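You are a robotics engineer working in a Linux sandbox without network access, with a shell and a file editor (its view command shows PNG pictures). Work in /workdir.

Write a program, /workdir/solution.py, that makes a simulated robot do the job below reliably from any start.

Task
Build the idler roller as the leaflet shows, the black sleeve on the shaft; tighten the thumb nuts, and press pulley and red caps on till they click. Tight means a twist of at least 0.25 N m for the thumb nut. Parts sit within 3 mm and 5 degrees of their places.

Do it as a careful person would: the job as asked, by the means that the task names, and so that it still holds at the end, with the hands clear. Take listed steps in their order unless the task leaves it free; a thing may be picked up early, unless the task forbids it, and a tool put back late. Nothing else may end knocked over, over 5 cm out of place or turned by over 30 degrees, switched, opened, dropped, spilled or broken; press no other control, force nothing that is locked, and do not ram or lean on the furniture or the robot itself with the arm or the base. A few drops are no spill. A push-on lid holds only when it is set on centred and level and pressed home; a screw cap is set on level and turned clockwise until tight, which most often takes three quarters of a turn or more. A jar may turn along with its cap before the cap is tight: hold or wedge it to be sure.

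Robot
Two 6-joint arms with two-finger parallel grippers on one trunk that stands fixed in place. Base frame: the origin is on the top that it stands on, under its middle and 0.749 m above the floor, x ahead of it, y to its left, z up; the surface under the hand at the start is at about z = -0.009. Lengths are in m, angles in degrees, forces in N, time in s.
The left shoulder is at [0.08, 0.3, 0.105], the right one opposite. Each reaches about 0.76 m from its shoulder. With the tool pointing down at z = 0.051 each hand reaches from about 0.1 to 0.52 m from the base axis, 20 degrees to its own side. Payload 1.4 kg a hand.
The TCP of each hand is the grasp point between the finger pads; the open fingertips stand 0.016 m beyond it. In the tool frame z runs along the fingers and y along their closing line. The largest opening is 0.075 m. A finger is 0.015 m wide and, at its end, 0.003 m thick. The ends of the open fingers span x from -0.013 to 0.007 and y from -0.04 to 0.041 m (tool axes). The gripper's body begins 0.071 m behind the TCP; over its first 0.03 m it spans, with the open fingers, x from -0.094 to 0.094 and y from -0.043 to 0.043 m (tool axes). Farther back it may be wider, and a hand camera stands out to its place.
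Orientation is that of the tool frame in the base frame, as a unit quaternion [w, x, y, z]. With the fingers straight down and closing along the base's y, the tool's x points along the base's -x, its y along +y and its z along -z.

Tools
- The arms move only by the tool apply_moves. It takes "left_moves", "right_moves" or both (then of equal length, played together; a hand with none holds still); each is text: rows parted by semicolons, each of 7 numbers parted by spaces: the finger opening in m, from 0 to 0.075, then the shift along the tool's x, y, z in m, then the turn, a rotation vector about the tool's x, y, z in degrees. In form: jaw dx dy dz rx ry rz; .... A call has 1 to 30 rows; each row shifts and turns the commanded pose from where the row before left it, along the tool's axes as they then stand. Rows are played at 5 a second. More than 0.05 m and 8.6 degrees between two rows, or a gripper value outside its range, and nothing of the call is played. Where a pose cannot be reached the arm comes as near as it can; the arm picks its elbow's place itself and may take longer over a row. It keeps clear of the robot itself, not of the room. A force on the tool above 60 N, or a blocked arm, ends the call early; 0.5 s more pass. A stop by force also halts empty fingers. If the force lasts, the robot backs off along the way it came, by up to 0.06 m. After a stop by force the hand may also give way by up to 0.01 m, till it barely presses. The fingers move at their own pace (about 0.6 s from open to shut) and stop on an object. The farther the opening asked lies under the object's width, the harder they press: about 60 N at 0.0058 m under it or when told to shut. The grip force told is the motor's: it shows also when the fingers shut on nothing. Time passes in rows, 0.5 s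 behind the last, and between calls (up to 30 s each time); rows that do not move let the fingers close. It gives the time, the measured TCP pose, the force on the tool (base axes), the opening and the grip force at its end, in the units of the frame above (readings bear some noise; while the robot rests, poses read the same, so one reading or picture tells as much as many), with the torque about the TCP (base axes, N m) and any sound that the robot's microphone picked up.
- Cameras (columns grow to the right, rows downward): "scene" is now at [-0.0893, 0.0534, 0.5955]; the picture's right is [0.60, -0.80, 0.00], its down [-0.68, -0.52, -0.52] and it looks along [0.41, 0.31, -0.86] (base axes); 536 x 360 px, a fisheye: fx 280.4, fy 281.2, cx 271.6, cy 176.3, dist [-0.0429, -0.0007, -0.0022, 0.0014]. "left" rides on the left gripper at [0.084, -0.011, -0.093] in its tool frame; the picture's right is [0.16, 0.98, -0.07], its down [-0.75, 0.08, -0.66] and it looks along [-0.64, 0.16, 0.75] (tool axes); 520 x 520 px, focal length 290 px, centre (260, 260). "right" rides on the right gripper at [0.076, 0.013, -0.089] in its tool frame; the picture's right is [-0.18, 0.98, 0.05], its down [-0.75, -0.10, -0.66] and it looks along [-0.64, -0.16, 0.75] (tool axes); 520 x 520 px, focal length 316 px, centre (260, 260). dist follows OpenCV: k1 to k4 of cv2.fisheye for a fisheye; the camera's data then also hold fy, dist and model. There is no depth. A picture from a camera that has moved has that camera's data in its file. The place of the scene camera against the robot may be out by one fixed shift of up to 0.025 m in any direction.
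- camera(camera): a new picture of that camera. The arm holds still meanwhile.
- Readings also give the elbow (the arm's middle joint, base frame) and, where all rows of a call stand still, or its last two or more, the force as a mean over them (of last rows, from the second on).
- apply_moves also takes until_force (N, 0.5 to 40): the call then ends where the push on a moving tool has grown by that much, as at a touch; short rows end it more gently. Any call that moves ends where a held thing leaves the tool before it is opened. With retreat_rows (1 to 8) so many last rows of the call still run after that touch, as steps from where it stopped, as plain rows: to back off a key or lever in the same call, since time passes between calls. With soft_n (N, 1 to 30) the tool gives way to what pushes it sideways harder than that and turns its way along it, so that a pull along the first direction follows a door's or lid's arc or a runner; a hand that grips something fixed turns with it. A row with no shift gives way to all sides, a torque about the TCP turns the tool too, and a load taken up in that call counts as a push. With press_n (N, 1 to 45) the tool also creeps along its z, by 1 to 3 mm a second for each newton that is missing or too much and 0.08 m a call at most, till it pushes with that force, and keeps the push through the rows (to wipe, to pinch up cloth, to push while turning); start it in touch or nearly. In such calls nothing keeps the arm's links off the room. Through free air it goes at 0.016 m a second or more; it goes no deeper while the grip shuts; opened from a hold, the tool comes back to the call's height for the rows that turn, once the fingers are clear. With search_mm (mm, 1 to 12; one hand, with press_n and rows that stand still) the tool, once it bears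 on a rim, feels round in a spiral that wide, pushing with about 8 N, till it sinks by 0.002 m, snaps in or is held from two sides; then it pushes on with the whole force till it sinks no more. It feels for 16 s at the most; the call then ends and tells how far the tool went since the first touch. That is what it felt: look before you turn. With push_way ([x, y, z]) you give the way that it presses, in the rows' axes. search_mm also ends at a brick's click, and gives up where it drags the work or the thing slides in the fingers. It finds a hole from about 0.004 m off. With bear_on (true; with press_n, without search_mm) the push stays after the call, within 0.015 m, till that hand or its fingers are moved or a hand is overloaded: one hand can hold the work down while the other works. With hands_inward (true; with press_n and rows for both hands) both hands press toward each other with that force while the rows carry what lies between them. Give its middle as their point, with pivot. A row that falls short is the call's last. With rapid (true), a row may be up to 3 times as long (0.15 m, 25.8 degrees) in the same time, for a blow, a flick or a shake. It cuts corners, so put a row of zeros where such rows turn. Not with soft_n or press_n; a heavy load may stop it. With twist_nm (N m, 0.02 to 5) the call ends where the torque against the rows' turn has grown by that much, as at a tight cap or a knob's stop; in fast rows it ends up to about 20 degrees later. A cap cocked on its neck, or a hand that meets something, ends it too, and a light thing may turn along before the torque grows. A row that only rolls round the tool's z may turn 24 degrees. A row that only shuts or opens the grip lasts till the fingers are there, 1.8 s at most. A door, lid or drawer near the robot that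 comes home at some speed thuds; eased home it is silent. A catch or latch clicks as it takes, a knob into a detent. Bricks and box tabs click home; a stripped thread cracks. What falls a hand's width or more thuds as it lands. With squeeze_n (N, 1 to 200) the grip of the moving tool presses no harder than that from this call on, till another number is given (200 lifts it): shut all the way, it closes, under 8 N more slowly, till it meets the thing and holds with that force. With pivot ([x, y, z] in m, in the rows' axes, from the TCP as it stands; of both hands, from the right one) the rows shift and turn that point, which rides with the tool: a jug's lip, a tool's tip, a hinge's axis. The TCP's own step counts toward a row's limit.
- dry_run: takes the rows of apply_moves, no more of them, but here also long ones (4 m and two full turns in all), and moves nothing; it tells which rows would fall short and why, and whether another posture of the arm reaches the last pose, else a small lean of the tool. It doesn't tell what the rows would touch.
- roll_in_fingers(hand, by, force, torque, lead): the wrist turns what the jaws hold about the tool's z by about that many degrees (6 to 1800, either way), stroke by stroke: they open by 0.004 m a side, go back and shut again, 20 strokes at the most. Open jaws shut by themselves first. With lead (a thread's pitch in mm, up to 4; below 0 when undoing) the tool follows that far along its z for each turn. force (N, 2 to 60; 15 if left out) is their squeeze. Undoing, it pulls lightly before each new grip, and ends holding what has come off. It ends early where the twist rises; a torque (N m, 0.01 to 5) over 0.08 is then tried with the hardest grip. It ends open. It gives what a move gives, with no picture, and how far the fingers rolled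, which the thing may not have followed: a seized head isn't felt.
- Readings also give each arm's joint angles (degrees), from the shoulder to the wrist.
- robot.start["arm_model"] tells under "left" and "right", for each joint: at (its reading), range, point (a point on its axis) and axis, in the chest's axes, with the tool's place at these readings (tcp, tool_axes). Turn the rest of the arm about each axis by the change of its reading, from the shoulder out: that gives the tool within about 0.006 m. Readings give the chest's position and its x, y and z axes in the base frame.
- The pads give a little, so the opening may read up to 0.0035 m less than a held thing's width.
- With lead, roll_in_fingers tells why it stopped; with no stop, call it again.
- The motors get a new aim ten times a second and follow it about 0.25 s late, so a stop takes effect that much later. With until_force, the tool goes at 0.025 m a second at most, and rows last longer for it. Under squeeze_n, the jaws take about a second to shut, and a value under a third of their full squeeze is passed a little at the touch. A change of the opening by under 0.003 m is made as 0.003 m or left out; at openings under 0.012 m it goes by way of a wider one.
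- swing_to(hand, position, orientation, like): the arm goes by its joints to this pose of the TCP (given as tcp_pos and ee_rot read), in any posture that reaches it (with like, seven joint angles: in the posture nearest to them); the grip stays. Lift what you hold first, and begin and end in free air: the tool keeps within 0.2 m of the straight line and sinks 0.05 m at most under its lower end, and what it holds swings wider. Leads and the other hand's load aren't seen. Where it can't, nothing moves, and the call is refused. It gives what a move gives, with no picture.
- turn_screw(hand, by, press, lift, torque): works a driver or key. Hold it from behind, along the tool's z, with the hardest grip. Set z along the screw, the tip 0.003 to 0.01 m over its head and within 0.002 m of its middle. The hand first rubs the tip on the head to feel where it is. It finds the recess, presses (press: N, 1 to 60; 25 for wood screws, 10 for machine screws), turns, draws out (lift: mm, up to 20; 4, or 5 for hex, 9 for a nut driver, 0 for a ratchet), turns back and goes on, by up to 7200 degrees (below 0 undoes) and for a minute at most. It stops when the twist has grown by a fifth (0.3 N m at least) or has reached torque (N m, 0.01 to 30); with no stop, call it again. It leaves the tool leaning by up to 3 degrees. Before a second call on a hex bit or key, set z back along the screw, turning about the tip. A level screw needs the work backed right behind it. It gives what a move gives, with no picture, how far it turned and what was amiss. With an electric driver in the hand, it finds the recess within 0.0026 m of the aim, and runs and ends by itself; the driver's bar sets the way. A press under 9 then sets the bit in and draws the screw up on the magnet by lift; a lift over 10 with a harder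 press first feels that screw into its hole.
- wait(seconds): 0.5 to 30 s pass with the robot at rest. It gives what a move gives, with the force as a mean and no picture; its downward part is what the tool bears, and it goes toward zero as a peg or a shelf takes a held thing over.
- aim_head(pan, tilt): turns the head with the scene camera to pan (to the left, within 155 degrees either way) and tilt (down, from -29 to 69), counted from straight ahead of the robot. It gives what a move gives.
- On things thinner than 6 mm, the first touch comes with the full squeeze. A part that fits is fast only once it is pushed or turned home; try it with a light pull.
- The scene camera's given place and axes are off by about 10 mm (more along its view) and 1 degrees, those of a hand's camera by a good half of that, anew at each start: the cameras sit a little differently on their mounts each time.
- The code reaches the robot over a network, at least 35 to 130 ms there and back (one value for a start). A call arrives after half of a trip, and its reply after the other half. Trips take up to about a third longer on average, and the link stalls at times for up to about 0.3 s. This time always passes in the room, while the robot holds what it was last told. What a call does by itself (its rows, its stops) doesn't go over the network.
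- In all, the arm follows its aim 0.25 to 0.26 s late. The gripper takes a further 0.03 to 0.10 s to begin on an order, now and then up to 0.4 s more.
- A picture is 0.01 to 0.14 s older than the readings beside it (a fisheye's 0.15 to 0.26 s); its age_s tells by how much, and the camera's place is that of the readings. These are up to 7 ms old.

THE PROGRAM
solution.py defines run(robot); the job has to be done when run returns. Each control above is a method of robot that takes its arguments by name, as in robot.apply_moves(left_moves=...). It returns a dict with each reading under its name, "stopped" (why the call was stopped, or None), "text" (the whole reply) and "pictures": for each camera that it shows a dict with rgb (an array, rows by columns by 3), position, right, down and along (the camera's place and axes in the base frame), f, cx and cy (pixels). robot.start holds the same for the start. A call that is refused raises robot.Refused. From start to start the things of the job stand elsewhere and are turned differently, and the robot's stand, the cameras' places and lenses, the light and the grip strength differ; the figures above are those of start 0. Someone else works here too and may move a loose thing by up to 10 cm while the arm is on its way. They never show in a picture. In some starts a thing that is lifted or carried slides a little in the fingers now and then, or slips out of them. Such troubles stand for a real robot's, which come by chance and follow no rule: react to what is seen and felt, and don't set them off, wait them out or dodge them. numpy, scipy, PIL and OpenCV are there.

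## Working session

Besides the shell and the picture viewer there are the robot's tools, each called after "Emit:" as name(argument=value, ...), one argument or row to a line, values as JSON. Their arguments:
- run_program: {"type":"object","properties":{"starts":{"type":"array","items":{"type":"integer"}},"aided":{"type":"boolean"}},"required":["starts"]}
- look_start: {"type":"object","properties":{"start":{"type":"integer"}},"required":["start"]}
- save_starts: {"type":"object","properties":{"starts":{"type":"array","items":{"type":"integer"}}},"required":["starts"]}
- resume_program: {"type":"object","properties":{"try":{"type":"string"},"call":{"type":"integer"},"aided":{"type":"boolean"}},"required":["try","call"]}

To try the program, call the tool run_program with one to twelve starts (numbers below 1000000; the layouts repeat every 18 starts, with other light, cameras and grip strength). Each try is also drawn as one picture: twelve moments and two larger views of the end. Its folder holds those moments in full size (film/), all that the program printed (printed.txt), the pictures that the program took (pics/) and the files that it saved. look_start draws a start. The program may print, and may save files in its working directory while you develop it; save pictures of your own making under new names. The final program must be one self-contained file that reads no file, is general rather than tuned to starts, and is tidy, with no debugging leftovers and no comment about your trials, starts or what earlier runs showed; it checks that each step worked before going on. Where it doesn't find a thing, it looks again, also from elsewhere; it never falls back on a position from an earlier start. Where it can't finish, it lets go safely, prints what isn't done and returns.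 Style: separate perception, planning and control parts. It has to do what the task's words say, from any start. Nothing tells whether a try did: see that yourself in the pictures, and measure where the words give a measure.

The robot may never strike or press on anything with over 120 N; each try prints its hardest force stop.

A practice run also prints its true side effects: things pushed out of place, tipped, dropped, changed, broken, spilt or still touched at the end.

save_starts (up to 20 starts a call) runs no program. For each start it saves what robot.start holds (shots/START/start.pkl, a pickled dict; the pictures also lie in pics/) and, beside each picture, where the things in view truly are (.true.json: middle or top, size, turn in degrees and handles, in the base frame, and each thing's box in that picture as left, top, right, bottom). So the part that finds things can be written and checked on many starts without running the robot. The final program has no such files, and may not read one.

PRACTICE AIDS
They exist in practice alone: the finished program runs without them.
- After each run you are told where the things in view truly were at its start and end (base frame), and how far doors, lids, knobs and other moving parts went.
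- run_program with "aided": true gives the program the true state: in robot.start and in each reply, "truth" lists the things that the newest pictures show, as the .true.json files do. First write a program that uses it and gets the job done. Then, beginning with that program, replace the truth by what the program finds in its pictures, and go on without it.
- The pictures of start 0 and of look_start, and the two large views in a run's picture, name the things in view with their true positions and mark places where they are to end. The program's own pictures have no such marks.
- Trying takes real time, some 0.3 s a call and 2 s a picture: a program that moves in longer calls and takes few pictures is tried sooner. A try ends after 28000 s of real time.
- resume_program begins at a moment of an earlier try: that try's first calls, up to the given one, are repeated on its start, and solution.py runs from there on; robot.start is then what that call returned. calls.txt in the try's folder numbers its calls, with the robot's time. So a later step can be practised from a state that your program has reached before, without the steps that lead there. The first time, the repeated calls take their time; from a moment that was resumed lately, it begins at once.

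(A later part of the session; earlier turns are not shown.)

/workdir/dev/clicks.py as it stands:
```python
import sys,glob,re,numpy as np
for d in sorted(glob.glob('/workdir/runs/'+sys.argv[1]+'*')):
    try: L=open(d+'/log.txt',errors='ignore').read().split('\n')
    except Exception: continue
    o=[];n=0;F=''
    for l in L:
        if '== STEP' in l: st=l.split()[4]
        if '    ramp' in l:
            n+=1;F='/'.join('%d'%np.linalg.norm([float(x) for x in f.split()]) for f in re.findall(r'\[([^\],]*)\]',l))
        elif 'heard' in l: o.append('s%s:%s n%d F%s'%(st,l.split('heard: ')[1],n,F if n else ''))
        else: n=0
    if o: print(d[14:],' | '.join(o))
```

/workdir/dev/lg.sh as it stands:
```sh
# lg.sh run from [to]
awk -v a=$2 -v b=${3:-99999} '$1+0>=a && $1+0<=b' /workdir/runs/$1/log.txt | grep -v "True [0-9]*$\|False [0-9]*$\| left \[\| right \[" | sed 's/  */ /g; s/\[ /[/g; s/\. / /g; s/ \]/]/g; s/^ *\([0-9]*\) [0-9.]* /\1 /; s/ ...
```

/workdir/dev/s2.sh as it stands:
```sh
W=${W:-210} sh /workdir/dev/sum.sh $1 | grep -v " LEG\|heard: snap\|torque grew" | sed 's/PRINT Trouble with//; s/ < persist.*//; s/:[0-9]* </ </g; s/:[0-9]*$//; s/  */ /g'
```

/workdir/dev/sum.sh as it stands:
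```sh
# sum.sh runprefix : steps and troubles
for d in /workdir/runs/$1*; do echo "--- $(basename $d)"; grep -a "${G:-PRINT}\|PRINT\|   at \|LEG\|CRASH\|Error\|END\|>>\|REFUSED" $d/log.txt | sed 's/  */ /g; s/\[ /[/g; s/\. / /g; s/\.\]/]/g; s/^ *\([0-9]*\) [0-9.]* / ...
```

Emit:
run_program(
  starts=[72,73,75,76,77,78,79,81,83,85,88,89],
  aided=true,
)

```text
start 72: the program ran to its end; ended at 2318 s after 1399 calls; force stops 0; side effects: none; picture: runs/055_start72/film.png
truly, at the start (base frame, m): bearing bed middle [0.358, 0.183, 0.019], turned -113.0 degrees; bearing shell middle [0.345, 0.482, 0.001], turned 80.0 degrees; bearing shell middle [0.32, 0.425, 0.001], turned -7.0 degrees; bearing shell middle [0.344, 0.379, 0.001], turned 172.0 degrees; idler shaft middle [0.486, 0.431, 0.009], turned -10.0 degrees; roller sleeve middle [0.429, 0.487, 0.013], turned -10.0 degrees; bearing cap middle [0.365, -0.065, 0.006], turned -115.0 degrees; bearing cap middle [0.339, -0.131, 0.006], turned -81.0 degrees; belt pulley middle [0.41, 0.386, 0.013], turned -10.0 degrees; nipple cap middle [0.313, -0.18, 0.001], turned -15.0 degrees; thumb nut middle [0.259, -0.026, 0.004], turned -122.0 degrees; thumb nut middle [0.241, -0.085, 0.004], turned 10.0 degrees; nipple cap middle [0.333, -0.218, 0.001], turned 136.0 degrees; thumb nut middle [0.219, -0.14, 0.004], turned -173.0 degrees; thumb nut middle [0.184, -0.203, 0.004], turned -82.0 degrees; idler shaft tray middle [0.407, 0.443, 0.002], turned -100.0 degrees
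truly, at the end (base frame, m): bearing bed middle [0.358, 0.183, 0.019], turned -113.0 degrees; bearing shell middle [0.338, 0.134, 0.017], turned 67.0 degrees; bearing shell middle [0.379, 0.232, 0.031], turned -113.0 degrees; bearing shell middle [0.338, 0.134, 0.031], turned 67.0 degrees; idler shaft middle [0.356, 0.178, 0.024], turned 156.0 degrees; roller sleeve middle [0.358, 0.183, 0.023], turned -23.0 degrees; bearing cap middle [0.337, 0.134, 0.036], turned -113.0 degrees; bearing cap middle [0.379, 0.232, 0.036], turned 67.0 degrees; belt pulley middle [0.328, 0.111, 0.024], turned 157.0 degrees; nipple cap middle [0.337, 0.134, 0.047], turned 58.0 degrees; thumb nut middle [0.362, 0.124, 0.045], turned -173.0 degrees; thumb nut middle [0.313, 0.144, 0.045], turned -126.0 degrees; nipple cap middle [0.379, 0.232, 0.047], turned -142.0 degrees; thumb nut middle [0.403, 0.222, 0.045], turned -121.0 degrees; thumb nut middle [0.355, 0.242, 0.045], turned -108.0 degrees; idler shaft tray middle [0.407, 0.444, 0.002], turned -100.0 degrees

start 73: the program ran to its end; ended at 2189 s after 1338 calls; force stops 0; side effects: none; picture: runs/055_start73/film.png
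truly, at the start (base frame, m): bearing bed middle [0.316, 0.326, 0.021], turned 106.0 degrees; bearing shell middle [0.116, 0.632, 0.002], turned 108.0 degrees; bearing shell middle [0.134, 0.576, 0.002], turned 108.0 degrees; bearing shell middle [0.134, 0.529, 0.002], turned -150.0 degrees; bearing shell middle [0.181, 0.473, 0.002], turned -113.0 degrees; idler shaft middle [0.292, 0.597, 0.01], turned 18.0 degrees; roller sleeve middle [0.211, 0.623, 0.015], turned -162.0 degrees; bearing cap middle [0.345, 0.04, 0.007], turned -100.0 degrees; bearing cap middle [0.377, -0.06, 0.007], turned 120.0 degrees; belt pulley middle [0.243, 0.517, 0.015], turned 18.0 degrees; nipple cap middle [0.376, -0.14, 0.001], turned 142.0 degrees; thumb nut middle [0.261, 0.014, 0.005], turned 112.0 degrees; thumb nut middle [0.284, -0.032, 0.005], turned -132.0 degrees; thumb nut middle [0.292, -0.098, 0.005], turned -164.0 degrees; thumb nut middle [0.296, -0.142, 0.005], turned -115.0 degrees; idler roller leaflet middle [0.558, 0.267, 0.123], turned -81.0 degrees
truly, at the end (base frame, m): bearing bed middle [0.316, 0.324, 0.021], turned 106.0 degrees; bearing shell middle [0.332, 0.27, 0.019], turned 106.0 degrees; bearing shell middle [0.332, 0.27, 0.034], turned 107.0 degrees; bearing shell middle [0.3, 0.378, 0.034], turned 107.0 degrees; idler shaft middle [0.318, 0.319, 0.026], turned -164.0 degrees; roller sleeve middle [0.316, 0.323, 0.026], turned -164.0 degrees; bearing cap middle [0.333, 0.27, 0.039], turned -73.0 degrees; bearing cap middle [0.301, 0.378, 0.039], turned 107.0 degrees; belt pulley middle [0.34, 0.244, 0.026], turned -164.0 degrees; nipple cap middle [0.301, 0.378, 0.051], turned -106.0 degrees; thumb nut middle [0.359, 0.278, 0.049], turned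 -9.0 degrees; thumb nut middle [0.305, 0.262, 0.049], turned 108.0 degrees; nipple cap middle [0.333, 0.27, 0.051], turned -48.0 degrees; thumb nut middle [0.327, 0.387, 0.049], turned -159.0 degrees; thumb nut middle [0.273, 0.371, 0.049], turned 136.0 degrees; idler shaft tray middle [0.212, 0.57, 0.003], turned -72.0 degrees

start 75: the program ran to its end; ended at 992 s after 688 calls; force stops 0; side effects: idler tops is still touched; picture: runs/055_start75/film.png
truly, at the start (base frame, m): bearing bed middle [0.276, 0.097, 0.026], turned -83.0 degrees; bearing shell middle [0.227, 0.342, 0.009], turned -143.0 degrees; bearing shell middle [0.236, 0.299, 0.009], turned 33.0 degrees; idler shaft middle [0.374, 0.372, 0.016], turned -3.0 degrees; roller sleeve middle [0.312, 0.421, 0.021], turned 177.0 degrees; bearing cap middle [0.357, -0.149, 0.014], turned -35.0 degrees; bearing cap middle [0.365, -0.218, 0.014], turned 114.0 degrees; belt pulley middle [0.304, 0.319, 0.021], turned -3.0 degrees; nipple cap middle [0.351, -0.29, 0.009], turned -134.0 degrees; thumb nut middle [0.241, -0.15, 0.012], turned -171.0 degrees; thumb nut middle [0.261, -0.209, 0.012], turned -86.0 degrees; nipple cap middle [0.429, -0.268, 0.009], turned 6.0 degrees; thumb nut middle [0.269, -0.272, 0.012], turned -3.0 degrees; thumb nut middle [0.254, -0.35, 0.012], turned -164.0 degrees; idler cap tray middle [0.324, -0.246, 0.006], turned -81.0 degrees; idler shaft tray middle [0.295, 0.375, 0.01], turned -93.0 degrees
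truly, at the end (base frame, m): bearing bed middle [0.276, 0.096, 0.026], turned -83.0 degrees; bearing shell middle [0.269, 0.147, 0.024], turned 97.0 degrees; bearing shell middle [0.283, 0.043, 0.038], turned -83.0 degrees; bearing shell middle [0.269, 0.148, 0.038], turned 97.0 degrees; idler shaft middle [0.276, 0.091, 0.031], turned 7.0 degrees; roller sleeve middle [0.276, 0.095, 0.031], turned 7.0 degrees; bearing cap middle [0.358, -0.148, 0.014], turned -35.0 degrees; bearing cap middle [0.283, 0.043, 0.044], turned 97.0 degrees; belt pulley middle [0.286, 0.019, 0.031], turned -173.0 degrees; nipple cap middle [0.352, -0.289, 0.009], turned -134.0 degrees; thumb nut middle [0.242, -0.148, 0.012], turned -171.0 degrees; thumb nut middle [0.262, -0.208, 0.012], turned -86.0 degrees; nipple cap middle [0.43, -0.266, 0.009], turned 6.0 degrees; thumb nut middle [0.27, -0.27, 0.012], turned -3.0 degrees; idler cap tray middle [0.325, -0.245, 0.006], turned -80.0 degrees; idler shaft tray middle [0.298, 0.375, 0.01], turned -93.0 degrees

start 76: the program ran to its end; ended at 2228 s after 1369 calls; force stops 0; side effects: none; picture: runs/055_start76/film.png
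truly, at the start (base frame, m): bearing bed middle [0.328, 0.081, 0.028], turned -95.0 degrees; bearing shell middle [0.284, 0.44, 0.008], turned 92.0 degrees; bearing shell middle [0.285, 0.381, 0.008], turned 92.0 degrees; bearing shell middle [0.282, 0.33, 0.009], turned 114.0 degrees; bearing shell middle [0.271, 0.269, 0.009], turned 67.0 degrees; idler shaft middle [0.448, 0.357, 0.016], turned -178.0 degrees; roller sleeve middle [0.374, 0.405, 0.021], turned 2.0 degrees; bearing cap middle [0.378, -0.202, 0.014], turned 43.0 degrees; bearing cap middle [0.353, -0.271, 0.014], turned -150.0 degrees; belt pulley middle [0.376, 0.292, 0.021], turned 2.0 degrees; nipple cap middle [0.327, -0.334, 0.007], turned -38.0 degrees; thumb nut middle [0.268, -0.171, 0.011], turned 73.0 degrees; thumb nut middle [0.274, -0.232, 0.011], turned 124.0 degrees; nipple cap middle [0.41, -0.33, 0.007], turned -151.0 degrees; thumb nut middle [0.267, -0.299, 0.011], turned 73.0 degrees; thumb nut middle [0.256, -0.363, 0.011], turned -113.0 degrees
truly, at the end (base frame, m): bearing bed middle [0.328, 0.081, 0.028], turned -95.0 degrees; bearing shell middle [0.333, 0.138, 0.025], turned 85.0 degrees; bearing shell middle [0.332, 0.138, 0.041], turned 86.0 degrees; bearing shell middle [0.323, 0.023, 0.041], turned -95.0 degrees; idler shaft middle [0.327, 0.075, 0.033], turned 175.0 degrees; roller sleeve middle [0.328, 0.08, 0.032], turned -5.0 degrees; bearing cap middle [0.333, 0.138, 0.046], turned -95.0 degrees; bearing cap middle [0.324, 0.023, 0.046], turned 86.0 degrees; belt pulley middle [0.321, -0.004, 0.033], turned 175.0 degrees; nipple cap middle [0.324, 0.022, 0.06], turned -33.0 degrees; thumb nut middle [0.352, 0.021, 0.056], turned 56.0 degrees; thumb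 nut middle [0.295, 0.025, 0.056], turned 51.0 degrees; thumb nut middle [0.304, 0.141, 0.056], turned 7.0 degrees; thumb nut middle [0.361, 0.136, 0.056], turned -150.0 degrees; idler roller leaflet middle [0.6, 0.089, 0.129], turned -103.0 degrees; idler cap tray middle [0.318, -0.283, 0.004], turned -95.0 degrees

start 77: the program ran to its end; ended at 2533 s after 1605 calls; force stops 0; side effects: none; picture: runs/055_start77/film.png
truly, at the start (base frame, m): bearing bed middle [0.328, 0.126, 0.019], turned -94.0 degrees; bearing shell middle [0.21, 0.345, 0.001], turned -104.0 degrees; idler shaft middle [0.393, 0.395, 0.009], turned -10.0 degrees; roller sleeve middle [0.336, 0.453, 0.013], turned -10.0 degrees; bearing cap middle [0.397, -0.064, 0.006], turned -58.0 degrees; bearing cap middle [0.452, -0.122, 0.006], turned 174.0 degrees; belt pulley middle [0.316, 0.35, 0.013], turned -10.0 degrees; nipple cap middle [0.422, -0.193, 0.0], turned 83.0 degrees; thumb nut middle [0.315, -0.108, 0.004], turned -114.0 degrees; thumb nut middle [0.341, -0.15, 0.004], turned 14.0 degrees; nipple cap middle [0.497, -0.197, 0.0], turned -50.0 degrees; thumb nut middle [0.345, -0.19, 0.004], turned 7.0 degrees; thumb nut middle [0.358, -0.23, 0.004], turned 99.0 degrees; idler shaft tray middle [0.314, 0.408, 0.002], turned -100.0 degrees; idler cap tray middle [0.394, -0.157, -0.003], turned -67.0 degrees; idler roller leaflet middle [0.613, 0.203, 0.123], turned -82.0 degrees
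truly, at the end (base frame, m): bearing bed middle [0.329, 0.125, 0.019], turned -106.0 degrees; bearing shell middle [0.315, 0.073, 0.017], turned 74.0 degrees; bearing shell middle [0.314, 0.074, 0.031], turned 74.0 degrees; bearing shell middle [0.344, 0.177, 0.031], turned 74.0 degrees; idler shaft middle [0.328, 0.121, 0.024], turned 164.0 degrees; roller sleeve middle [0.329, 0.125, 0.023], turned 164.0 degrees; bearing cap middle [0.344, 0.177, 0.037], turned 74.0 degrees; bearing cap middle [0.315, 0.073, 0.037], turned 74.0 degrees; belt pulley middle [0.308, 0.05, 0.024], turned 164.0 degrees; nipple cap middle [0.315, 0.073, 0.048], turned -120.0 degrees; thumb nut middle [0.34, 0.066, 0.046], turned -62.0 degrees; thumb nut middle [0.318, 0.184, 0.046], turned -158.0 degrees; nipple cap middle [0.344, 0.177, 0.048], turned 2.0 degrees; thumb nut middle [0.37, 0.17, 0.046], turned -165.0 degrees; thumb nut middle [0.289, 0.081, 0.046], turned 142.0 degrees; idler shaft tray middle [0.314, 0.408, 0.002], turned -100.0 degrees

start 78: the program ran to its end; ended at 2517 s after 1544 calls; force stops 0; side effects: none; picture: runs/055_start78/film.png
truly, at the start (base frame, m): bearing bed middle [0.365, 0.018, 0.023], turned -117.0 degrees; bearing shell middle [0.406, 0.475, 0.005], turned 69.0 degrees; bearing shell middle [0.386, 0.424, 0.005], turned 69.0 degrees; bearing shell middle [0.379, 0.38, 0.005], turned 170.0 degrees; bearing shell middle [0.325, 0.339, 0.005], turned -102.0 degrees; idler shaft middle [0.514, 0.345, 0.012], turned -21.0 degrees; roller sleeve middle [0.469, 0.412, 0.017], turned -21.0 degrees; bearing cap middle [0.36, -0.187, 0.01], turned -70.0 degrees; bearing cap middle [0.352, -0.239, 0.01], turned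 124.0 degrees; belt pulley middle [0.43, 0.317, 0.017], turned -21.0 degrees; thumb nut middle [0.256, -0.129, 0.008], turned -76.0 degrees; thumb nut middle [0.267, -0.167, 0.008], turned -125.0 degrees; nipple cap middle [0.373, -0.321, 0.005], turned 9.0 degrees; thumb nut middle [0.235, -0.239, 0.008], turned -77.0 degrees; thumb nut middle [0.238, -0.287, 0.008], turned 149.0 degrees; idler shaft tray middle [0.439, 0.374, 0.006], turned -111.0 degrees
truly, at the end (base frame, m): bearing bed middle [0.364, 0.018, 0.023], turned -116.0 degrees; bearing shell middle [0.388, 0.065, 0.021], turned 64.0 degrees; bearing shell middle [0.388, 0.065, 0.035], turned 63.0 degrees; bearing shell middle [0.34, -0.03, 0.035], turned 63.0 degrees; idler shaft middle [0.362, 0.013, 0.027], turned -26.0 degrees; roller sleeve middle [0.364, 0.017, 0.027], turned 154.0 degrees; bearing cap middle [0.388, 0.065, 0.04], turned 63.0 degrees; bearing cap middle [0.34, -0.03, 0.04], turned -116.0 degrees; belt pulley middle [0.33, -0.052, 0.027], turned -26.0 degrees; thumb nut middle [0.317, -0.018, 0.049], turned 89.0 degrees; thumb nut middle [0.364, -0.042, 0.049], turned 61.0 degrees; nipple cap middle [0.388, 0.065, 0.052], turned 110.0 degrees; thumb nut middle [0.412, 0.053, 0.049], turned -132.0 degrees; thumb nut middle [0.364, 0.077, 0.049], turned -90.0 degrees; idler roller leaflet middle [0.588, -0.135, 0.127], turned -100.0 degrees; idler cap tray middle [0.316, -0.233, 0.002], turned -101.0 degrees

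start 79: the program ran to its end; ended at 2581 s after 1615 calls; force stops 0; side effects: none; picture: runs/055_start79/film.png
truly, at the start (base frame, m): bearing bed middle [0.337, 0.106, 0.023], turned -99.0 degrees; bearing shell middle [0.316, 0.57, 0.005], turned 68.0 degrees; bearing shell middle [0.295, 0.52, 0.005], turned 68.0 degrees; bearing shell middle [0.29, 0.455, 0.005], turned 5.0 degrees; bearing shell middle [0.242, 0.416, 0.005], turned 23.0 degrees; idler shaft middle [0.422, 0.44, 0.012], turned -22.0 degrees; roller sleeve middle [0.379, 0.507, 0.017], turned -22.0 degrees; bearing cap middle [0.375, -0.118, 0.01], turned 102.0 degrees; bearing cap middle [0.388, -0.197, 0.01], turned 120.0 degrees; belt pulley middle [0.339, 0.412, 0.017], turned -22.0 degrees; nipple cap middle [0.365, -0.267, 0.004], turned 48.0 degrees; thumb nut middle [0.294, -0.128, 0.008], turned -135.0 degrees; thumb nut middle [0.281, -0.207, 0.008], turned 16.0 degrees; nipple cap middle [0.407, -0.252, 0.004], turned -22.0 degrees; thumb nut middle [0.29, -0.251, 0.008], turned 37.0 degrees; thumb nut middle [0.307, -0.308, 0.008], turned 72.0 degrees
truly, at the end (base frame, m): bearing bed middle [0.337, 0.105, 0.023], turned -99.0 degrees; bearing shell middle [0.328, 0.053, 0.035], turned -99.0 degrees; bearing shell middle [0.345, 0.157, 0.035], turned -98.0 degrees; idler shaft middle [0.336, 0.1, 0.027], turned 171.0 degrees; roller sleeve middle [0.337, 0.105, 0.027], turned 171.0 degrees; bearing cap middle [0.328, 0.053, 0.04], turned -99.0 degrees; bearing cap middle [0.345, 0.158, 0.04], turned -98.0 degrees; belt pulley middle [0.325, 0.029, 0.027], turned 171.0 degrees; nipple cap middle [0.328, 0.053, 0.052], turned -150.0 degrees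; thumb nut middle [0.354, 0.049, 0.049], turned 122.0 degrees; thumb nut middle [0.303, 0.057, 0.049], turned -105.0 degrees; thumb nut middle [0.371, 0.154, 0.049], turned -41.0 degrees; thumb nut middle [0.319, 0.162, 0.049], turned 3.0 degrees; idler cap tray middle [0.348, -0.207, 0.001], turned -82.0 degrees; idler roller leaflet middle [0.627, 0.099, 0.127], turned -92.0 degrees; idler shaft tray middle [0.349, 0.468, 0.006], turned -112.0 degrees

start 81: the program ran to its end; ended at 3009 s after 1916 calls; force stops 0; side effects: none; picture: runs/055_start81/film.png
truly, at the start (base frame, m): bearing bed middle [0.38, 0.138, 0.02], turned -119.0 degrees; bearing shell middle [0.554, 0.485, 0.003], turned 57.0 degrees; bearing shell middle [0.524, 0.439, 0.003], turned 57.0 degrees; bearing shell middle [0.499, 0.378, 0.003], turned 27.0 degrees; bearing shell middle [0.456, 0.349, 0.003], turned 4.0 degrees; idler shaft middle [0.632, 0.337, 0.01], turned -34.0 degrees; roller sleeve middle [0.603, 0.411, 0.015], turned -34.0 degrees; bearing cap middle [0.333, -0.046, 0.008], turned -139.0 degrees; bearing cap middle [0.291, -0.095, 0.008], turned -161.0 degrees; belt pulley middle [0.545, 0.326, 0.015], turned -33.0 degrees; thumb nut middle [0.232, 0.009, 0.006], turned 5.0 degrees; thumb nut middle [0.181, -0.025, 0.006], turned -8.0 degrees; nipple cap middle [0.248, -0.151, 0.003], turned -145.0 degrees; thumb nut middle [0.149, -0.062, 0.006], turned -13.0 degrees; thumb nut middle [0.147, -0.099, 0.006], turned -24.0 degrees; idler shaft tray middle [0.565, 0.379, 0.004], turned -123.0 degrees
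truly, at the end (base frame, m): bearing bed middle [0.379, 0.138, 0.02], turned -119.0 degrees; bearing shell middle [0.404, 0.184, 0.032], turned 61.0 degrees; bearing shell middle [0.405, 0.183, 0.018], turned -119.0 degrees; idler shaft middle [0.377, 0.133, 0.025], turned 151.0 degrees; roller sleeve middle [0.379, 0.138, 0.025], turned -29.0 degrees; bearing cap middle [0.404, 0.184, 0.038], turned -119.0 degrees; bearing cap middle [0.354, 0.091, 0.038], turned -119.0 degrees; belt pulley middle [0.341, 0.07, 0.025], turned 151.0 degrees; nipple cap middle [0.354, 0.092, 0.05], turned 45.0 degrees; thumb nut middle [0.382, 0.197, 0.046], turned -15.0 degrees; thumb nut middle [0.428, 0.171, 0.046], turned -13.0 degrees; thumb nut middle [0.376, 0.079, 0.046], turned -28.0 degrees; thumb nut middle [0.33, 0.105, 0.046], turned -3.0 degrees; idler cap tray middle [0.232, -0.075, 0.0], turned -128.0 degrees; idler roller leaflet middle [0.55, -0.055, 0.125], turned -122.0 degrees; idler shaft tray middle [0.567, 0.379, 0.004], turned -123.0 degrees

start 83: the program ran to its end; ended at 1858 s after 1180 calls; force stops 0; side effects: none; picture: runs/055_start83/film.png
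truly, at the start (base frame, m): bearing bed middle [0.368, -0.191, 0.022], turned 105.0 degrees; bearing shell middle [0.245, 0.204, 0.004], turned 93.0 degrees; bearing shell middle [0.248, 0.148, 0.004], turned 93.0 degrees; bearing shell middle [0.23, 0.098, 0.004], turned 165.0 degrees; bearing shell middle [0.27, 0.039, 0.004], turned -131.0 degrees; idler shaft middle [0.4, 0.13, 0.011], turned 3.0 degrees; roller sleeve middle [0.331, 0.173, 0.016], turned 3.0 degrees; bearing cap middle [0.398, -0.428, 0.009], turned -141.0 degrees; bearing cap middle [0.357, -0.486, 0.009], turned -72.0 degrees; belt pulley middle [0.336, 0.068, 0.016], turned 3.0 degrees; nipple cap middle [0.352, -0.543, 0.003], turned 15.0 degrees; thumb nut middle [0.292, -0.431, 0.006], turned -119.0 degrees; thumb nut middle [0.274, -0.467, 0.006], turned 35.0 degrees; nipple cap middle [0.39, -0.573, 0.003], turned -32.0 degrees; thumb nut middle [0.286, -0.508, 0.006], turned 105.0 degrees; thumb nut middle [0.288, -0.554, 0.006], turned -41.0 degrees
truly, at the end (base frame, m): bearing bed middle [0.368, -0.191, 0.022], turned 105.0 degrees; bearing shell middle [0.354, -0.139, 0.02], turned -75.0 degrees; bearing shell middle [0.354, -0.139, 0.034], turned -75.0 degrees; idler shaft middle [0.369, -0.196, 0.026], turned -165.0 degrees; roller sleeve middle [0.368, -0.192, 0.026], turned -165.0 degrees; bearing cap middle [0.354, -0.139, 0.039], turned -76.0 degrees; bearing cap middle [0.381, -0.243, 0.039], turned -76.0 degrees; belt pulley middle [0.388, -0.268, 0.026], turned -165.0 degrees; thumb nut middle [0.407, -0.237, 0.048], turned -71.0 degrees; thumb nut middle [0.38, -0.132, 0.048], turned 117.0 degrees; thumb nut middle [0.328, -0.145, 0.048], turned -168.0 degrees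; thumb nut middle [0.355, -0.25, 0.048], turned 31.0 degrees; idler cap tray middle [0.33, -0.493, -0.001], turned -97.0 degrees; idler shaft tray middle [0.319, 0.125, 0.005], turned -87.0 degrees

start 85: the program ran to its end; ended at 2237 s after 1407 calls; force stops 0; side effects: none; picture: runs/055_start85/film.png
truly, at the start (base frame, m): bearing bed middle [0.306, 0.054, 0.023], turned -99.0 degrees; bearing shell middle [0.323, 0.412, 0.005], turned 77.0 degrees; bearing shell middle [0.31, 0.358, 0.005], turned 77.0 degrees; bearing shell middle [0.291, 0.314, 0.005], turned 1.0 degrees; bearing shell middle [0.301, 0.241, 0.005], turned 45.0 degrees; idler shaft middle [0.452, 0.298, 0.012], turned -13.0 degrees; roller sleeve middle [0.397, 0.359, 0.017], turned -13.0 degrees; bearing cap middle [0.329, -0.202, 0.01], turned -83.0 degrees; bearing cap middle [0.348, -0.27, 0.01], turned 31.0 degrees; belt pulley middle [0.372, 0.256, 0.017], turned -13.0 degrees; nipple cap middle [0.324, -0.352, 0.004], turned -51.0 degrees; thumb nut middle [0.232, -0.19, 0.007], turned -7.0 degrees; thumb nut middle [0.23, -0.249, 0.007], turned 32.0 degrees; nipple cap middle [0.363, -0.329, 0.004], turned 64.0 degrees; thumb nut middle [0.223, -0.304, 0.007], turned -37.0 degrees; thumb nut middle [0.231, -0.37, 0.007], turned 8.0 degrees
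truly, at the end (base frame, m): bearing bed middle [0.307, 0.052, 0.023], turned -99.0 degrees; bearing shell middle [0.315, 0.106, 0.021], turned 81.0 degrees; bearing shell middle [0.315, 0.106, 0.035], turned -99.0 degrees; roller sleeve middle [0.307, 0.052, 0.027], turned 171.0 degrees; bearing cap middle [0.315, 0.106, 0.04], turned 80.0 degrees; bearing cap middle [0.298, -0.001, 0.04], turned 80.0 degrees; belt pulley middle [0.294, -0.026, 0.028], turned -9.0 degrees; thumb nut middle [0.324, -0.006, 0.05], turned 135.0 degrees; thumb nut middle [0.342, 0.102, 0.05], turned -51.0 degrees; thumb nut middle [0.289, 0.11, 0.05], turned -100.0 degrees; thumb nut middle [0.271, 0.003, 0.05], turned 49.0 degrees; idler cap tray middle [0.296, -0.283, 0.001], turned -95.0 degrees; idler shaft tray middle [0.373, 0.315, 0.006], turned -103.0 degrees

start 88: the program ran to its end; ended at 2470 s after 1499 calls; force stops 0; side effects: none; picture: runs/055_start88/film.png
truly, at the start (base frame, m): bearing bed middle [0.384, 0.113, 0.026], turned -148.0 degrees; bearing shell middle [0.596, 0.433, 0.007], turned 47.0 degrees; bearing shell middle [0.556, 0.391, 0.007], turned 47.0 degrees; bearing shell middle [0.519, 0.324, 0.007], turned 110.0 degrees; bearing shell middle [0.465, 0.307, 0.007], turned -31.0 degrees; idler shaft middle [0.651, 0.265, 0.015], turned -43.0 degrees; roller sleeve middle [0.633, 0.347, 0.02], turned -43.0 degrees; bearing cap middle [0.248, -0.085, 0.012], turned 68.0 degrees; bearing cap middle [0.22, -0.14, 0.012], turned -128.0 degrees; belt pulley middle [0.558, 0.269, 0.02], turned -43.0 degrees; thumb nut middle [0.193, -0.029, 0.01], turned 19.0 degrees; thumb nut middle [0.169, -0.056, 0.01], turned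 64.0 degrees; thumb nut middle [0.124, -0.105, 0.01], turned -65.0 degrees; thumb nut middle [0.079, -0.165, 0.01], turned -35.0 degrees; idler shaft tray middle [0.589, 0.321, 0.008], turned -133.0 degrees; idler cap tray middle [0.185, -0.119, 0.003], turned -129.0 degrees
truly, at the end (base frame, m): bearing bed middle [0.384, 0.112, 0.026], turned -148.0 degrees; bearing shell middle [0.431, 0.142, 0.023], turned 32.0 degrees; bearing shell middle [0.337, 0.083, 0.023], turned 32.0 degrees; bearing shell middle [0.431, 0.142, 0.038], turned 32.0 degrees; bearing shell middle [0.337, 0.082, 0.038], turned 32.0 degrees; idler shaft middle [0.379, 0.11, 0.03], turned 122.0 degrees; roller sleeve middle [0.383, 0.112, 0.03], turned 122.0 degrees; bearing cap middle [0.336, 0.083, 0.044], turned 32.0 degrees; bearing cap middle [0.431, 0.142, 0.044], turned -148.0 degrees; belt pulley middle [0.315, 0.069, 0.03], turned -58.0 degrees; nipple cap middle [0.336, 0.083, 0.055], turned -80.0 degrees; thumb nut middle [0.322, 0.106, 0.053], turned -56.0 degrees; thumb nut middle [0.351, 0.059, 0.053], turned 76.0 degrees; nipple cap middle [0.431, 0.142, 0.055], turned -20.0 degrees; thumb nut middle [0.446, 0.119, 0.053], turned -121.0 degrees; thumb nut middle [0.416, 0.166, 0.053], turned -178.0 degrees

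start 89: the program ran to its end; ended at 2223 s after 1375 calls; force stops 0; side effects: none; picture: runs/055_start89/film.png
truly, at the start (base frame, m): bearing bed middle [0.347, 0.16, 0.028], turned -108.0 degrees; bearing shell middle [0.456, 0.59, 0.008], turned 74.0 degrees; bearing shell middle [0.439, 0.533, 0.008], turned 74.0 degrees; bearing shell middle [0.419, 0.473, 0.009], turned 121.0 degrees; bearing shell middle [0.419, 0.422, 0.009], turned -69.0 degrees; idler shaft middle [0.585, 0.461, 0.016], turned -16.0 degrees; roller sleeve middle [0.531, 0.529, 0.021], turned 164.0 degrees; bearing cap middle [0.25, -0.069, 0.013], turned -145.0 degrees; bearing cap middle [0.215, -0.108, 0.013], turned 29.0 degrees; belt pulley middle [0.498, 0.421, 0.021], turned -16.0 degrees; nipple cap middle [0.157, -0.159, 0.007], turned -112.0 degrees; thumb nut middle [0.166, 0.012, 0.011], turned 56.0 degrees; thumb nut middle [0.15, -0.022, 0.011], turned 139.0 degrees; nipple cap middle [0.228, -0.181, 0.007], turned -104.0 degrees; thumb nut middle [0.102, -0.066, 0.011], turned -151.0 degrees; thumb nut middle [0.092, -0.131, 0.011], turned 176.0 degrees
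truly, at the end (base frame, m): bearing bed middle [0.347, 0.16, 0.028], turned -108.0 degrees; bearing shell middle [0.365, 0.214, 0.025], turned 72.0 degrees; bearing shell middle [0.33, 0.105, 0.025], turned -108.0 degrees; bearing shell middle [0.365, 0.215, 0.041], turned -107.0 degrees; bearing shell middle [0.33, 0.105, 0.041], turned 72.0 degrees; idler shaft middle [0.346, 0.155, 0.033], turned 162.0 degrees; roller sleeve middle [0.347, 0.159, 0.032], turned -18.0 degrees; bearing cap middle [0.365, 0.215, 0.046], turned -108.0 degrees; bearing cap middle [0.33, 0.105, 0.046], turned 72.0 degrees; belt pulley middle [0.322, 0.08, 0.033], turned -18.0 degrees; nipple cap middle [0.33, 0.105, 0.058], turned -168.0 degrees; thumb nut middle [0.302, 0.114, 0.056], turned 71.0 degrees; thumb nut middle [0.357, 0.096, 0.056], turned -147.0 degrees; nipple cap middle [0.365, 0.215, 0.058], turned -45.0 degrees; thumb nut middle [0.338, 0.223, 0.056], turned -173.0 degrees; thumb nut middle [0.392, 0.206, 0.056], turned 121.0 degrees
```

```bash
cd /workdir && W=170 sh dev/s2.sh 055
```

```text
--- 055_start72
296 setting on the pulley: the pulley is not where it was.
296 at see < set_down < fetch < thread < set_on_pulley
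778 >> apply_moves {} stopped in row 5 (left hand): the held thing left the tool; the commanded pose is now the measured one
778 the near right thumb nut: stopped in row 5 (left hand): the held thing left the tool; the commanded pose is now the measured one.
778 at call < call < play < play < follow < glide < lift < take < fetch < screw_on_nut
1399 PRINT The idler roller is built.
1399 END cpu 131.29
--- 055_start73
185 LOWLEG sleeve [204 621 18] left [5] [180 120 6]
209 LOWLEG sleeve [172 123 6] right [35] None
554 >> apply_moves {} stopped in row 3 (left hand): the held thing left the tool; the commanded pose is now the measured one
554 the left bearing cap: stopped in row 3 (left hand): the held thing left the tool; the commanded pose is now the measured one.
554 at call < call < play < play < follow < travel < bring < fetch < set_on_cap
1209 setting on the right red cap: the red cap is not where it was.
1209 at see < take < fetch < set_on_red_cap
1338 PRINT The idler roller is built.
1338 END cpu 124.11
--- 055_start75
541 LOWLEG bearing cap [357 -146 15] right [4] None
562 the left bearing cap: the fingers do not get round the bearing cap.
562 at take < fetch < set_on_cap
570 LOWLEG bearing cap [357 -146 15] left [16] None
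593 the left bearing cap: the fingers do not get round the bearing cap.
593 at take < fetch < set_on_cap
599 LOWLEG bearing cap [358 -145 15] right [12] None
625 the left bearing cap: the fingers do not get round the bearing cap.
625 at take < fetch < set_on_cap
633 LOWLEG bearing cap [358 -146 15] right [4] None
657 the left bearing cap: the fingers do not get round the bearing cap.
657 at take < fetch < set_on_cap
665 LOWLEG bearing cap [358 -146 15] right [12] None
688 the left bearing cap: the fingers do not get round the bearing cap.
688 at take < fetch < set_on_cap
688 END cpu 66.0
--- 055_start76
1267 pressing the right red cap home: the red cap did not click.
1267 at expect_click < press_red_cap
1294 pressing the right red cap home: the red cap did not click.
1294 at expect_click < press_red_cap
1321 pressing the right red cap home: the red cap did not click.
1321 at expect_click < press_red_cap
1345 pressing the right red cap home: the red cap did not click.
1345 at expect_click < press_red_cap
1369 pressing the right red cap home: the red cap did not click.
1369 at expect_click < press_red_cap
1369 END cpu 103.21
--- 055_start77
928 the far left thumb nut: the nut is not seen on its stud.
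928 at screw_on_nut
1154 the near left thumb nut: the nut does not go onto its stud.
1154 at screw_on_nut
1361 pressing the right red cap home: the red cap did not click.
1361 at expect_click < press_red_cap
1389 pressing the right red cap home: the red cap did not click.
1389 at expect_click < press_red_cap
1417 pressing the right red cap home: the red cap did not click.
1417 at expect_click < press_red_cap
1447 pressing the right red cap home: the red cap did not click.
1447 at expect_click < press_red_cap
1512 >> apply_moves {} heard: thud | stopped in row 6 (left hand): the held thing left the tool; the commanded pose is now the measured one
1512 setting on the left red cap: stopped in row 6 (left hand): the held thing left the tool; the commanded pose is now the measured one.
1512 at call < call < play < play < follow < travel < bring < fetch < set_on_red_cap
1605 PRINT The idler roller is built.
1605 END cpu 141.58
--- 055_start78
1107 >> apply_moves {} stopped in row 5 (right hand): the held thing left the tool; the commanded pose is now the measured one
1107 the near left thumb nut: stopped in row 5 (right hand): the held thing left the tool; the commanded pose is now the measured one.
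1107 at call < call < play < play < follow < glide < lift < take < fetch < screw_on_nut
1445 pressing the left red cap home: the red cap did not click.
1445 at expect_click < press_red_cap
1470 pressing the left red cap home: the red cap did not click.
1470 at expect_click < press_red_cap
1495 pressing the left red cap home: the red cap did not click.
1495 at expect_click < press_red_cap
1518 pressing the left red cap home: the red cap did not click.
1518 at expect_click < press_red_cap
1544 pressing the left red cap home: the red cap did not click.
1544 at expect_click < press_red_cap
1544 END cpu 119.51
--- 055_start79
451 the left upper shell: the shell is not where it was.
451 at see < take < fetch < lay_upper_shell
527 >> apply_moves {} stopped in row 5 (right hand): the held thing left the tool; the commanded pose is now the measured one
527 the right bearing cap: stopped in row 5 (right hand): the held thing left the tool; the commanded pose is now the measured one.
527 at call < call < play < play < follow < travel < bring < fetch < set_on_cap
568 >> apply_moves {} stopped in row 6 (right hand): the held thing left the tool; the commanded pose is now the measured one
568 the right bearing cap: stopped in row 6 (right hand): the held thing left the tool; the commanded pose is now the measured one.
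568 at call < call < play < play < follow < travel < bring < fetch < set_on_cap
1514 pressing the right red cap home: the red cap did not click.
1514 at expect_click < press_red_cap
1542 pressing the right red cap home: the red cap did not click.
1542 at expect_click < press_red_cap
1566 pressing the right red cap home: the red cap did not click.
1566 at expect_click < press_red_cap
1590 pressing the right red cap home: the red cap did not click.
1590 at expect_click < press_red_cap
1615 pressing the right red cap home: the red cap did not click.
1615 at expect_click < press_red_cap
1615 END cpu 127.43
--- 055_start81
138 the left lower shell: the shell is not where it was.
138 at see < set_down < fetch < lay_lower_shell
195 LOWLEG shaft [626 341 10] left [15] None
216 the shaft: the fingers do not get round the shaft.
216 at take < fetch < lay_shaft
231 LOWLEG shaft [628 341 10] left [7] None
248 the shaft: the shaft is not where it was.
248 at see < take < fetch < lay_shaft
272 LOWLEG shaft [625 341 11] left [14] None
336 the sleeve: the sleeve is not where it was.
336 at see < set_down < fetch < thread < slide_on_sleeve
443 the sleeve: the sleeve does not go onto the shaft.
443 at thread < slide_on_sleeve
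460 the sleeve: the sleeve is not where it was.
460 at see < set_down < free_hands
851 the left bearing cap: the bearing cap is not where it was.
851 at see < take < fetch < set_on_cap
1371 >> apply_moves {} stopped in row 6 (left hand): the held thing left the tool; the commanded pose is now the measured one
1371 the near left thumb nut: stopped in row 6 (left hand): the held thing left the tool; the commanded pose is now the measured one.
1371 at call < call < play < play < follow < travel < bring < fetch < screw_on_nut
1484 the near left thumb nut: the thumb nut is not where it was.
1484 at see < take < fetch < screw_on_nut
1526 the near left thumb nut: the thumb nut is not where it was.
1526 at see < take < fetch < screw_on_nut
1814 pressing the right red cap home: the red cap did not click.
1814 at expect_click < press_red_cap
1839 pressing the right red cap home: the red cap did not click.
1839 at expect_click < press_red_cap
1864 pressing the right red cap home: the red cap did not click.
1864 at expect_click < press_red_cap
1890 pressing the right red cap home: the red cap did not click.
1890 at expect_click < press_red_cap
1916 pressing the right red cap home: the red cap did not click.
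1916 at expect_click < press_red_cap
1916 END cpu 235.13
--- 055_start83
163 >> apply_moves {} stopped in row 5 (right hand): the held thing left the tool; the commanded pose is now the measured one
163 the left lower shell: stopped in row 5 (right hand): the held thing left the tool; the commanded pose is now the measured one.
163 at call < call < play < play < follow < glide < lift < take < fetch < lay_lower_shell
1180 PRINT The idler roller is built.
1180 END cpu 95.47
--- 055_start85
394 the right upper shell: the shell is not where it was.
394 at see < take < fetch < lay_upper_shell
1407 PRINT The idler roller is built.
1407 END cpu 112.84
--- 055_start88
114 the left lower shell: the shell is not where it was.
114 at see < take < fetch < lay_lower_shell
614 the right bearing cap: the cap does not go onto the studs.
614 at set_on_cap
1002 the far left thumb nut: the thumb nut is not where it was.
1002 at see < set_down < fetch < screw_on_nut
1223 the near left thumb nut: the thumb nut is not where it was.
1223 at see < take < fetch < screw_on_nut
1499 PRINT The idler roller is built.
1499 END cpu 149.78
--- 055_start89
95 >> apply_moves {} heard: thud | stopped in row 6 (left hand): the held thing left the tool; the commanded pose is now the measured one
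95 the right lower shell: stopped in row 6 (left hand): the held thing left the tool; the commanded pose is now the measured one.
95 at call < call < play < play < follow < travel < bring < fetch < lay_lower_shell
1375 PRINT The idler roller is built.
1375 END cpu 115.49
```

```bash
cd /workdir && grep -n "STEP 15" runs/055_start76/log.txt; W=170 sh dev/lg.sh 055_start76 1215 1296 | grep -v " bed ok"
```

```text
970:1202 1989.2 == STEP 15 setting on the right red cap
1215 red cap s0.68 v0.46 [-0 -0.1 -0.1 0.3 0.6 -0] m0
1215 red cap s0.71 v0.46 [0.2 -0.1 -0.5 0.4 1.7 -0] m0
1218 bed s0.78 v0.46 [1.4 1.4 -0.2 -0.1 -0.1 0.4] m2
1218 bearing cap s0.79 v0.62 [-0.1 -0.2 0.5 -0 0.1 -0] m1
1218 measure True bearing cap [58.6 0.2 36.3]
1218 TRUTH bearing cap [58.1 1.1 49] 86.0 0 belief [58.6 0.2 49.3]
1219 bed s0.79 v0.45 [0.1 0.1 -0.2 -0.1 0 -0] m0
1219 red cap s0.63 v0.46 [-0.2 -0.1 0 0.1 0.4 -0] m0
1219 red cap s0.63 v0.51 [-0.9 -0.1 0.4 0.1 1.2 -0] m0
1221 bed s0.75 v0.42 [-0.4 0.2 -0.1 -0 0.1 -0.1] m1
1221 red cap s0.64 v0.49 [-0.1 -0 0 0.1 0.3 -0] m0
1221 red cap s0.65 v0.51 [-1 -0.1 0.6 -0 1.3 -0] m0
1226 settle True 5 [-0.1 -0.4 -0.3 -0.2 -0.4 -0.4]
1227 bed s0.81 v0.42 [0.1 -0.5 0 -0 0 -0] m2
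1227 red cap s0.62 v0.51 [-0.1 -0 0 0 0.2 -0] m0
1227 red cap s0.65 v0.51 [-1.1 -0.1 0.6 -0.1 1 0] m0
1228 settle True 1 [-0.1 -0.1 -0.9 0 -1.1 -0.1]
1229 bed s0.79 v0.41 [-0.4 0.1 0.2 -0 0 0.1] m2
1229 red cap s0.51 v0.51 [0.2 0.1 -0 0.2 -0.4 -0] m0
1229 red cap NOT SEEN s0.49 v0.51 [0.4 0.1 -0.1 0.2 -0.7 0] m0
1229 TRUTH red cap [57.1 1 73] -31.0 2 belief [58.1 0.9 72.5]
1231 ramp ('r', [59.2, 1.9, 57.5]) [2 2 1.] [-1 -1 3.]
1231 lower True [1 0.6 -0.4 -1.1 -0.9 -0.2]
1232 ramp ('r', [59.3, 1.9, 57.4]) [2 2 1.] [-0 -1 5.]
1233 ramp ('r', [59.4, 1.9, 57.2]) [2 2 1.] [-0 1 8.]
1234 ramp ('r', [59.6, 1.7, 56.6]) [2 2 1.] [-0 -0 11.]
1235 ramp ('r', [59.7, 1.7, 56.4]) [1 1 1.] [-0 0 15.]
1236 ramp ('r', [59.9, 1.8, 56.2]) [2 1 2.] [0 -0 17.]
1237 ramp ('r', [60.2, 2.0, 55.9]) [2 0 1.] [-0 -0 22.]
1238 ramp ('r', [60.9, 1.6, 54.9]) [2 2 1.] [-1 -1 24.]
1239 ramp ('r', [61.8, 0.9, 53.3]) [2 1 2.] [-0 -1 28.]
1240 ramp ('r', [62.2, 0.6, 49.6]) [2 2 1.] [-0 -1 29.]
1241 ramp ('r', [59.1, 2.2, 57.7]) [2 1 0.] [-1 -1 2.]
1245 bed s0.80 v0.45 [0.3 0.2 -0.1 -0.1 -0.1 0.1] m0
1245 red cap s0.88 v0.94 [-1.1 0.4 1.7 1.7 -1.5 -0] m1
1245 measure True red cap [58.2 -0.4 57.7]
1245 TRUTH red cap [58.1 1.1 63] -32.0 0 belief [58.4 -0.6 64.2]
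1245 == RESULT 15 True she[-57.2 0 28]/0 she[-57.1 -1 44]/180 she[58.2 0.1 44]/180 sha[6.1 -0.5 36]/90 sle[2 0.2 35]/90 cap[-57.2 0 49]/0 cap[58.1 1.1 49]/0 pul[85.3 0.4 
1245 == CHECKPOINT setting on the right red cap cpu 98.82
1245 == STEP 16 pressing the right red cap home
1250 bed s0.78 v0.33 [1.6 1.6 -1 0.1 0.1 0] m3
1250 red cap s0.95 v1.00 [0.1 0.5 0.2 -0.3 0.1 0] m1
1250 measure True red cap [58.2 0.3 56.7]
1250 TRUTH red cap [58.1 1.1 63] -32.0 0 belief [58.2 0.3 63.2]
1252 bed s0.74 v0.33 [-1.5 -0.5 -0.5 0 0.1 -0.1] m3
1252 red cap s0.89 v1.00 [-0.3 0.5 0.8 -0 -0.1 0] m1
1252 measure True red cap [58 0.4 56.8]
1252 TRUTH red cap [58.1 1.1 63] -32.0 0 belief [58 0.4 63.3]
1254 bed s0.77 v0.31 [0.4 -0.4 -0.2 -0 0 -0.1] m1
1254 red cap s0.94 v0.57 [-0.1 0.2 0.1 0 -0.1 -0] m0
1254 measure True red cap [58 0.4 56.8]
1254 TRUTH red cap [58.1 1.1 63] -32.0 0 belief [58 0.4 63.3]
1255 settle True 1 [0.1 0.6 0.3 0 -0.3 -0.1]
1256 ramp ('l', [59.0, 1.3, 70.9]) [-1 -0 4.] [1 -1 2.]
1257 ramp ('l', [58.8, 1.1, 70.4]) [0 -0 6.] [0 0 1.]
1258 ramp ('l', [58.8, 1.1, 69.9]) [2 0 10.] [1 0 1.]
1259 ramp ('l', [58.7, 1.1, 69.2]) [0 -0 12.] [2 0 1.]
1260 ramp ('l', [58.6, 0.9, 68.9]) [0 -2 17.] [1 -0 0.]
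1261 ramp ('l', [58.6, 1.0, 68.2]) [-0 0 20.] [1 -0 1.]
1262 ramp ('l', [58.3, 0.6, 67.7]) [-1 1 23.] [2 1 2.]
1263 ramp ('l', [57.3, -0.5, 66.0]) [-0 -0 24.] [1 0 2.]
1264 ramp ('l', [57.1, -0.6, 64.5]) [-0 2 27.] [1 1 2.]
1265 ramp ('l', [57.2, -0.9, 62.2]) [0 -0 28.] [1 0 2.]
1266 ramp ('l', [59.2, 1.1, 71.2]) [1 0 3.] [1 1 2.]
1267 PRINT Trouble with pressing the right red cap home: the red cap did not click.
1267 at expect_click:2732 < press_red_cap:2874 < persist:2542
1272 bed s0.86 v0.49 [-0.2 -0.2 -0.3 0 0.1 0.2] m1
1275 bed s0.78 v0.20 [-0 0.8 -0.1 0 0 0.2] m0
1275 red cap s0.90 v1.00 [-0.1 0.4 0.8 -0.2 0 0] m0
1275 measure True red cap [58 0.4 57]
1275 TRUTH red cap [58.2 0.1 63] -33.0 0 belief [58 0.4 63.4]
1277 bed s0.89 v0.18 [-0.1 0.2 0.2 -0 0 -0.1] m0
1277 red cap s0.90 v1.00 [-0.2 0.6 0.9 -0.2 0 -0] m1
1277 measure True red cap [58 0.3 57]
1277 TRUTH red cap [58.2 0.1 63] -33.0 0 belief [58 0.3 63.5]
1279 bed s0.90 v0.18 [-0.2 0.2 -0.5 0 0.1 -0.1] m1
1279 red cap s0.94 v0.66 [-0 0 -0.5 -0 -0.1 -0] m0
1279 measure True red cap [57.8 0.3 56.8]
1279 TRUTH red cap [58.2 0.1 63] -33.0 0 belief [57.8 0.3 63.3]
1282 settle True 3 [-0.5 -0.3 0.2 0.2 0.1 0]
1283 ramp ('l', [59.8, 0.7, 70.0]) [0 0 3.] [0 -0 2.]
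1284 ramp ('l', [59.7, 0.6, 69.3]) [-1 0 6.] [1 0 1.]
1285 ramp ('l', [59.6, 0.5, 68.9]) [1 -0 10.] [1 0 1.]
1286 ramp ('l', [59.6, 0.5, 68.2]) [0 0 12.] [2 -1 1.]
1287 ramp ('l', [59.7, 0.1, 67.7]) [1 0 16.] [1 -1 1.]
1288 ramp ('l', [59.7, 0.1, 67.2]) [-1 0 18.] [1 -1 0.]
1289 ramp ('l', [59.7, -0.2, 66.6]) [-1 1 21.] [1 0 1.]
1290 ramp ('l', [58.8, -1.1, 65.0]) [0 -0 24.] [2 0 2.]
1291 ramp ('l', [58.6, -1.3, 63.5]) [-1 1 26.] [0 0 2.]
1292 ramp ('l', [58.5, -1.7, 60.2]) [1 0 28.] [1 0 2.]
1293 ramp ('l', [59.9, 0.7, 70.3]) [-1 0 3.] [0 -0 1.]
1294 PRINT Trouble with pressing the right red cap home: the red cap did not click.
1294 at expect_click:2732 < press_red_cap:2874 < persist:2542
```

```bash
cd /workdir && python dev/clicks.py 055
```

```text
055_start72 s6:snap n6 F18/15 | s15:snap n3 F11/3 | s17:snap n5 F16/3
055_start73 s6:snap n8 F24/24 | s15:snap n0 F | s17:snap n0 F
055_start75 s6:snap n7 F25/20
055_start76 s6:snap n9 F29/24
055_start77 s6:snap n14 F40/36 | s16:snap n10 F29/2 | s17:thud | stopped in row 6 (left hand): the held thing left the tool; the commanded pose is now the measured one n0 F | s17:snap n10 F28/1
055_start78 s6:snap n8 F23/20 | s15:snap n5 F4/17
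055_start79 s6:snap n9 F29/20
055_start81 s6:snap n7 F22/21
055_start83 s6:snap n8 F26/23 | s15:snap n9 F3/27 | s17:snap n7 F2/21
055_start85 s6:snap n8 F24/19 | s15:snap n5 F2/17 | s17:snap n3 F2/10
055_start88 s6:snap n6 F17/17 | s16:snap n9 F27/1 | s18:snap n9 F27/1
055_start89 s1:thud | stopped in row 6 (left hand): the held thing left the tool; the commanded pose is now the measured one n0 F | s6:snap n9 F27/23 | s15:snap n0 F | s17:snap n4 F14/1
```

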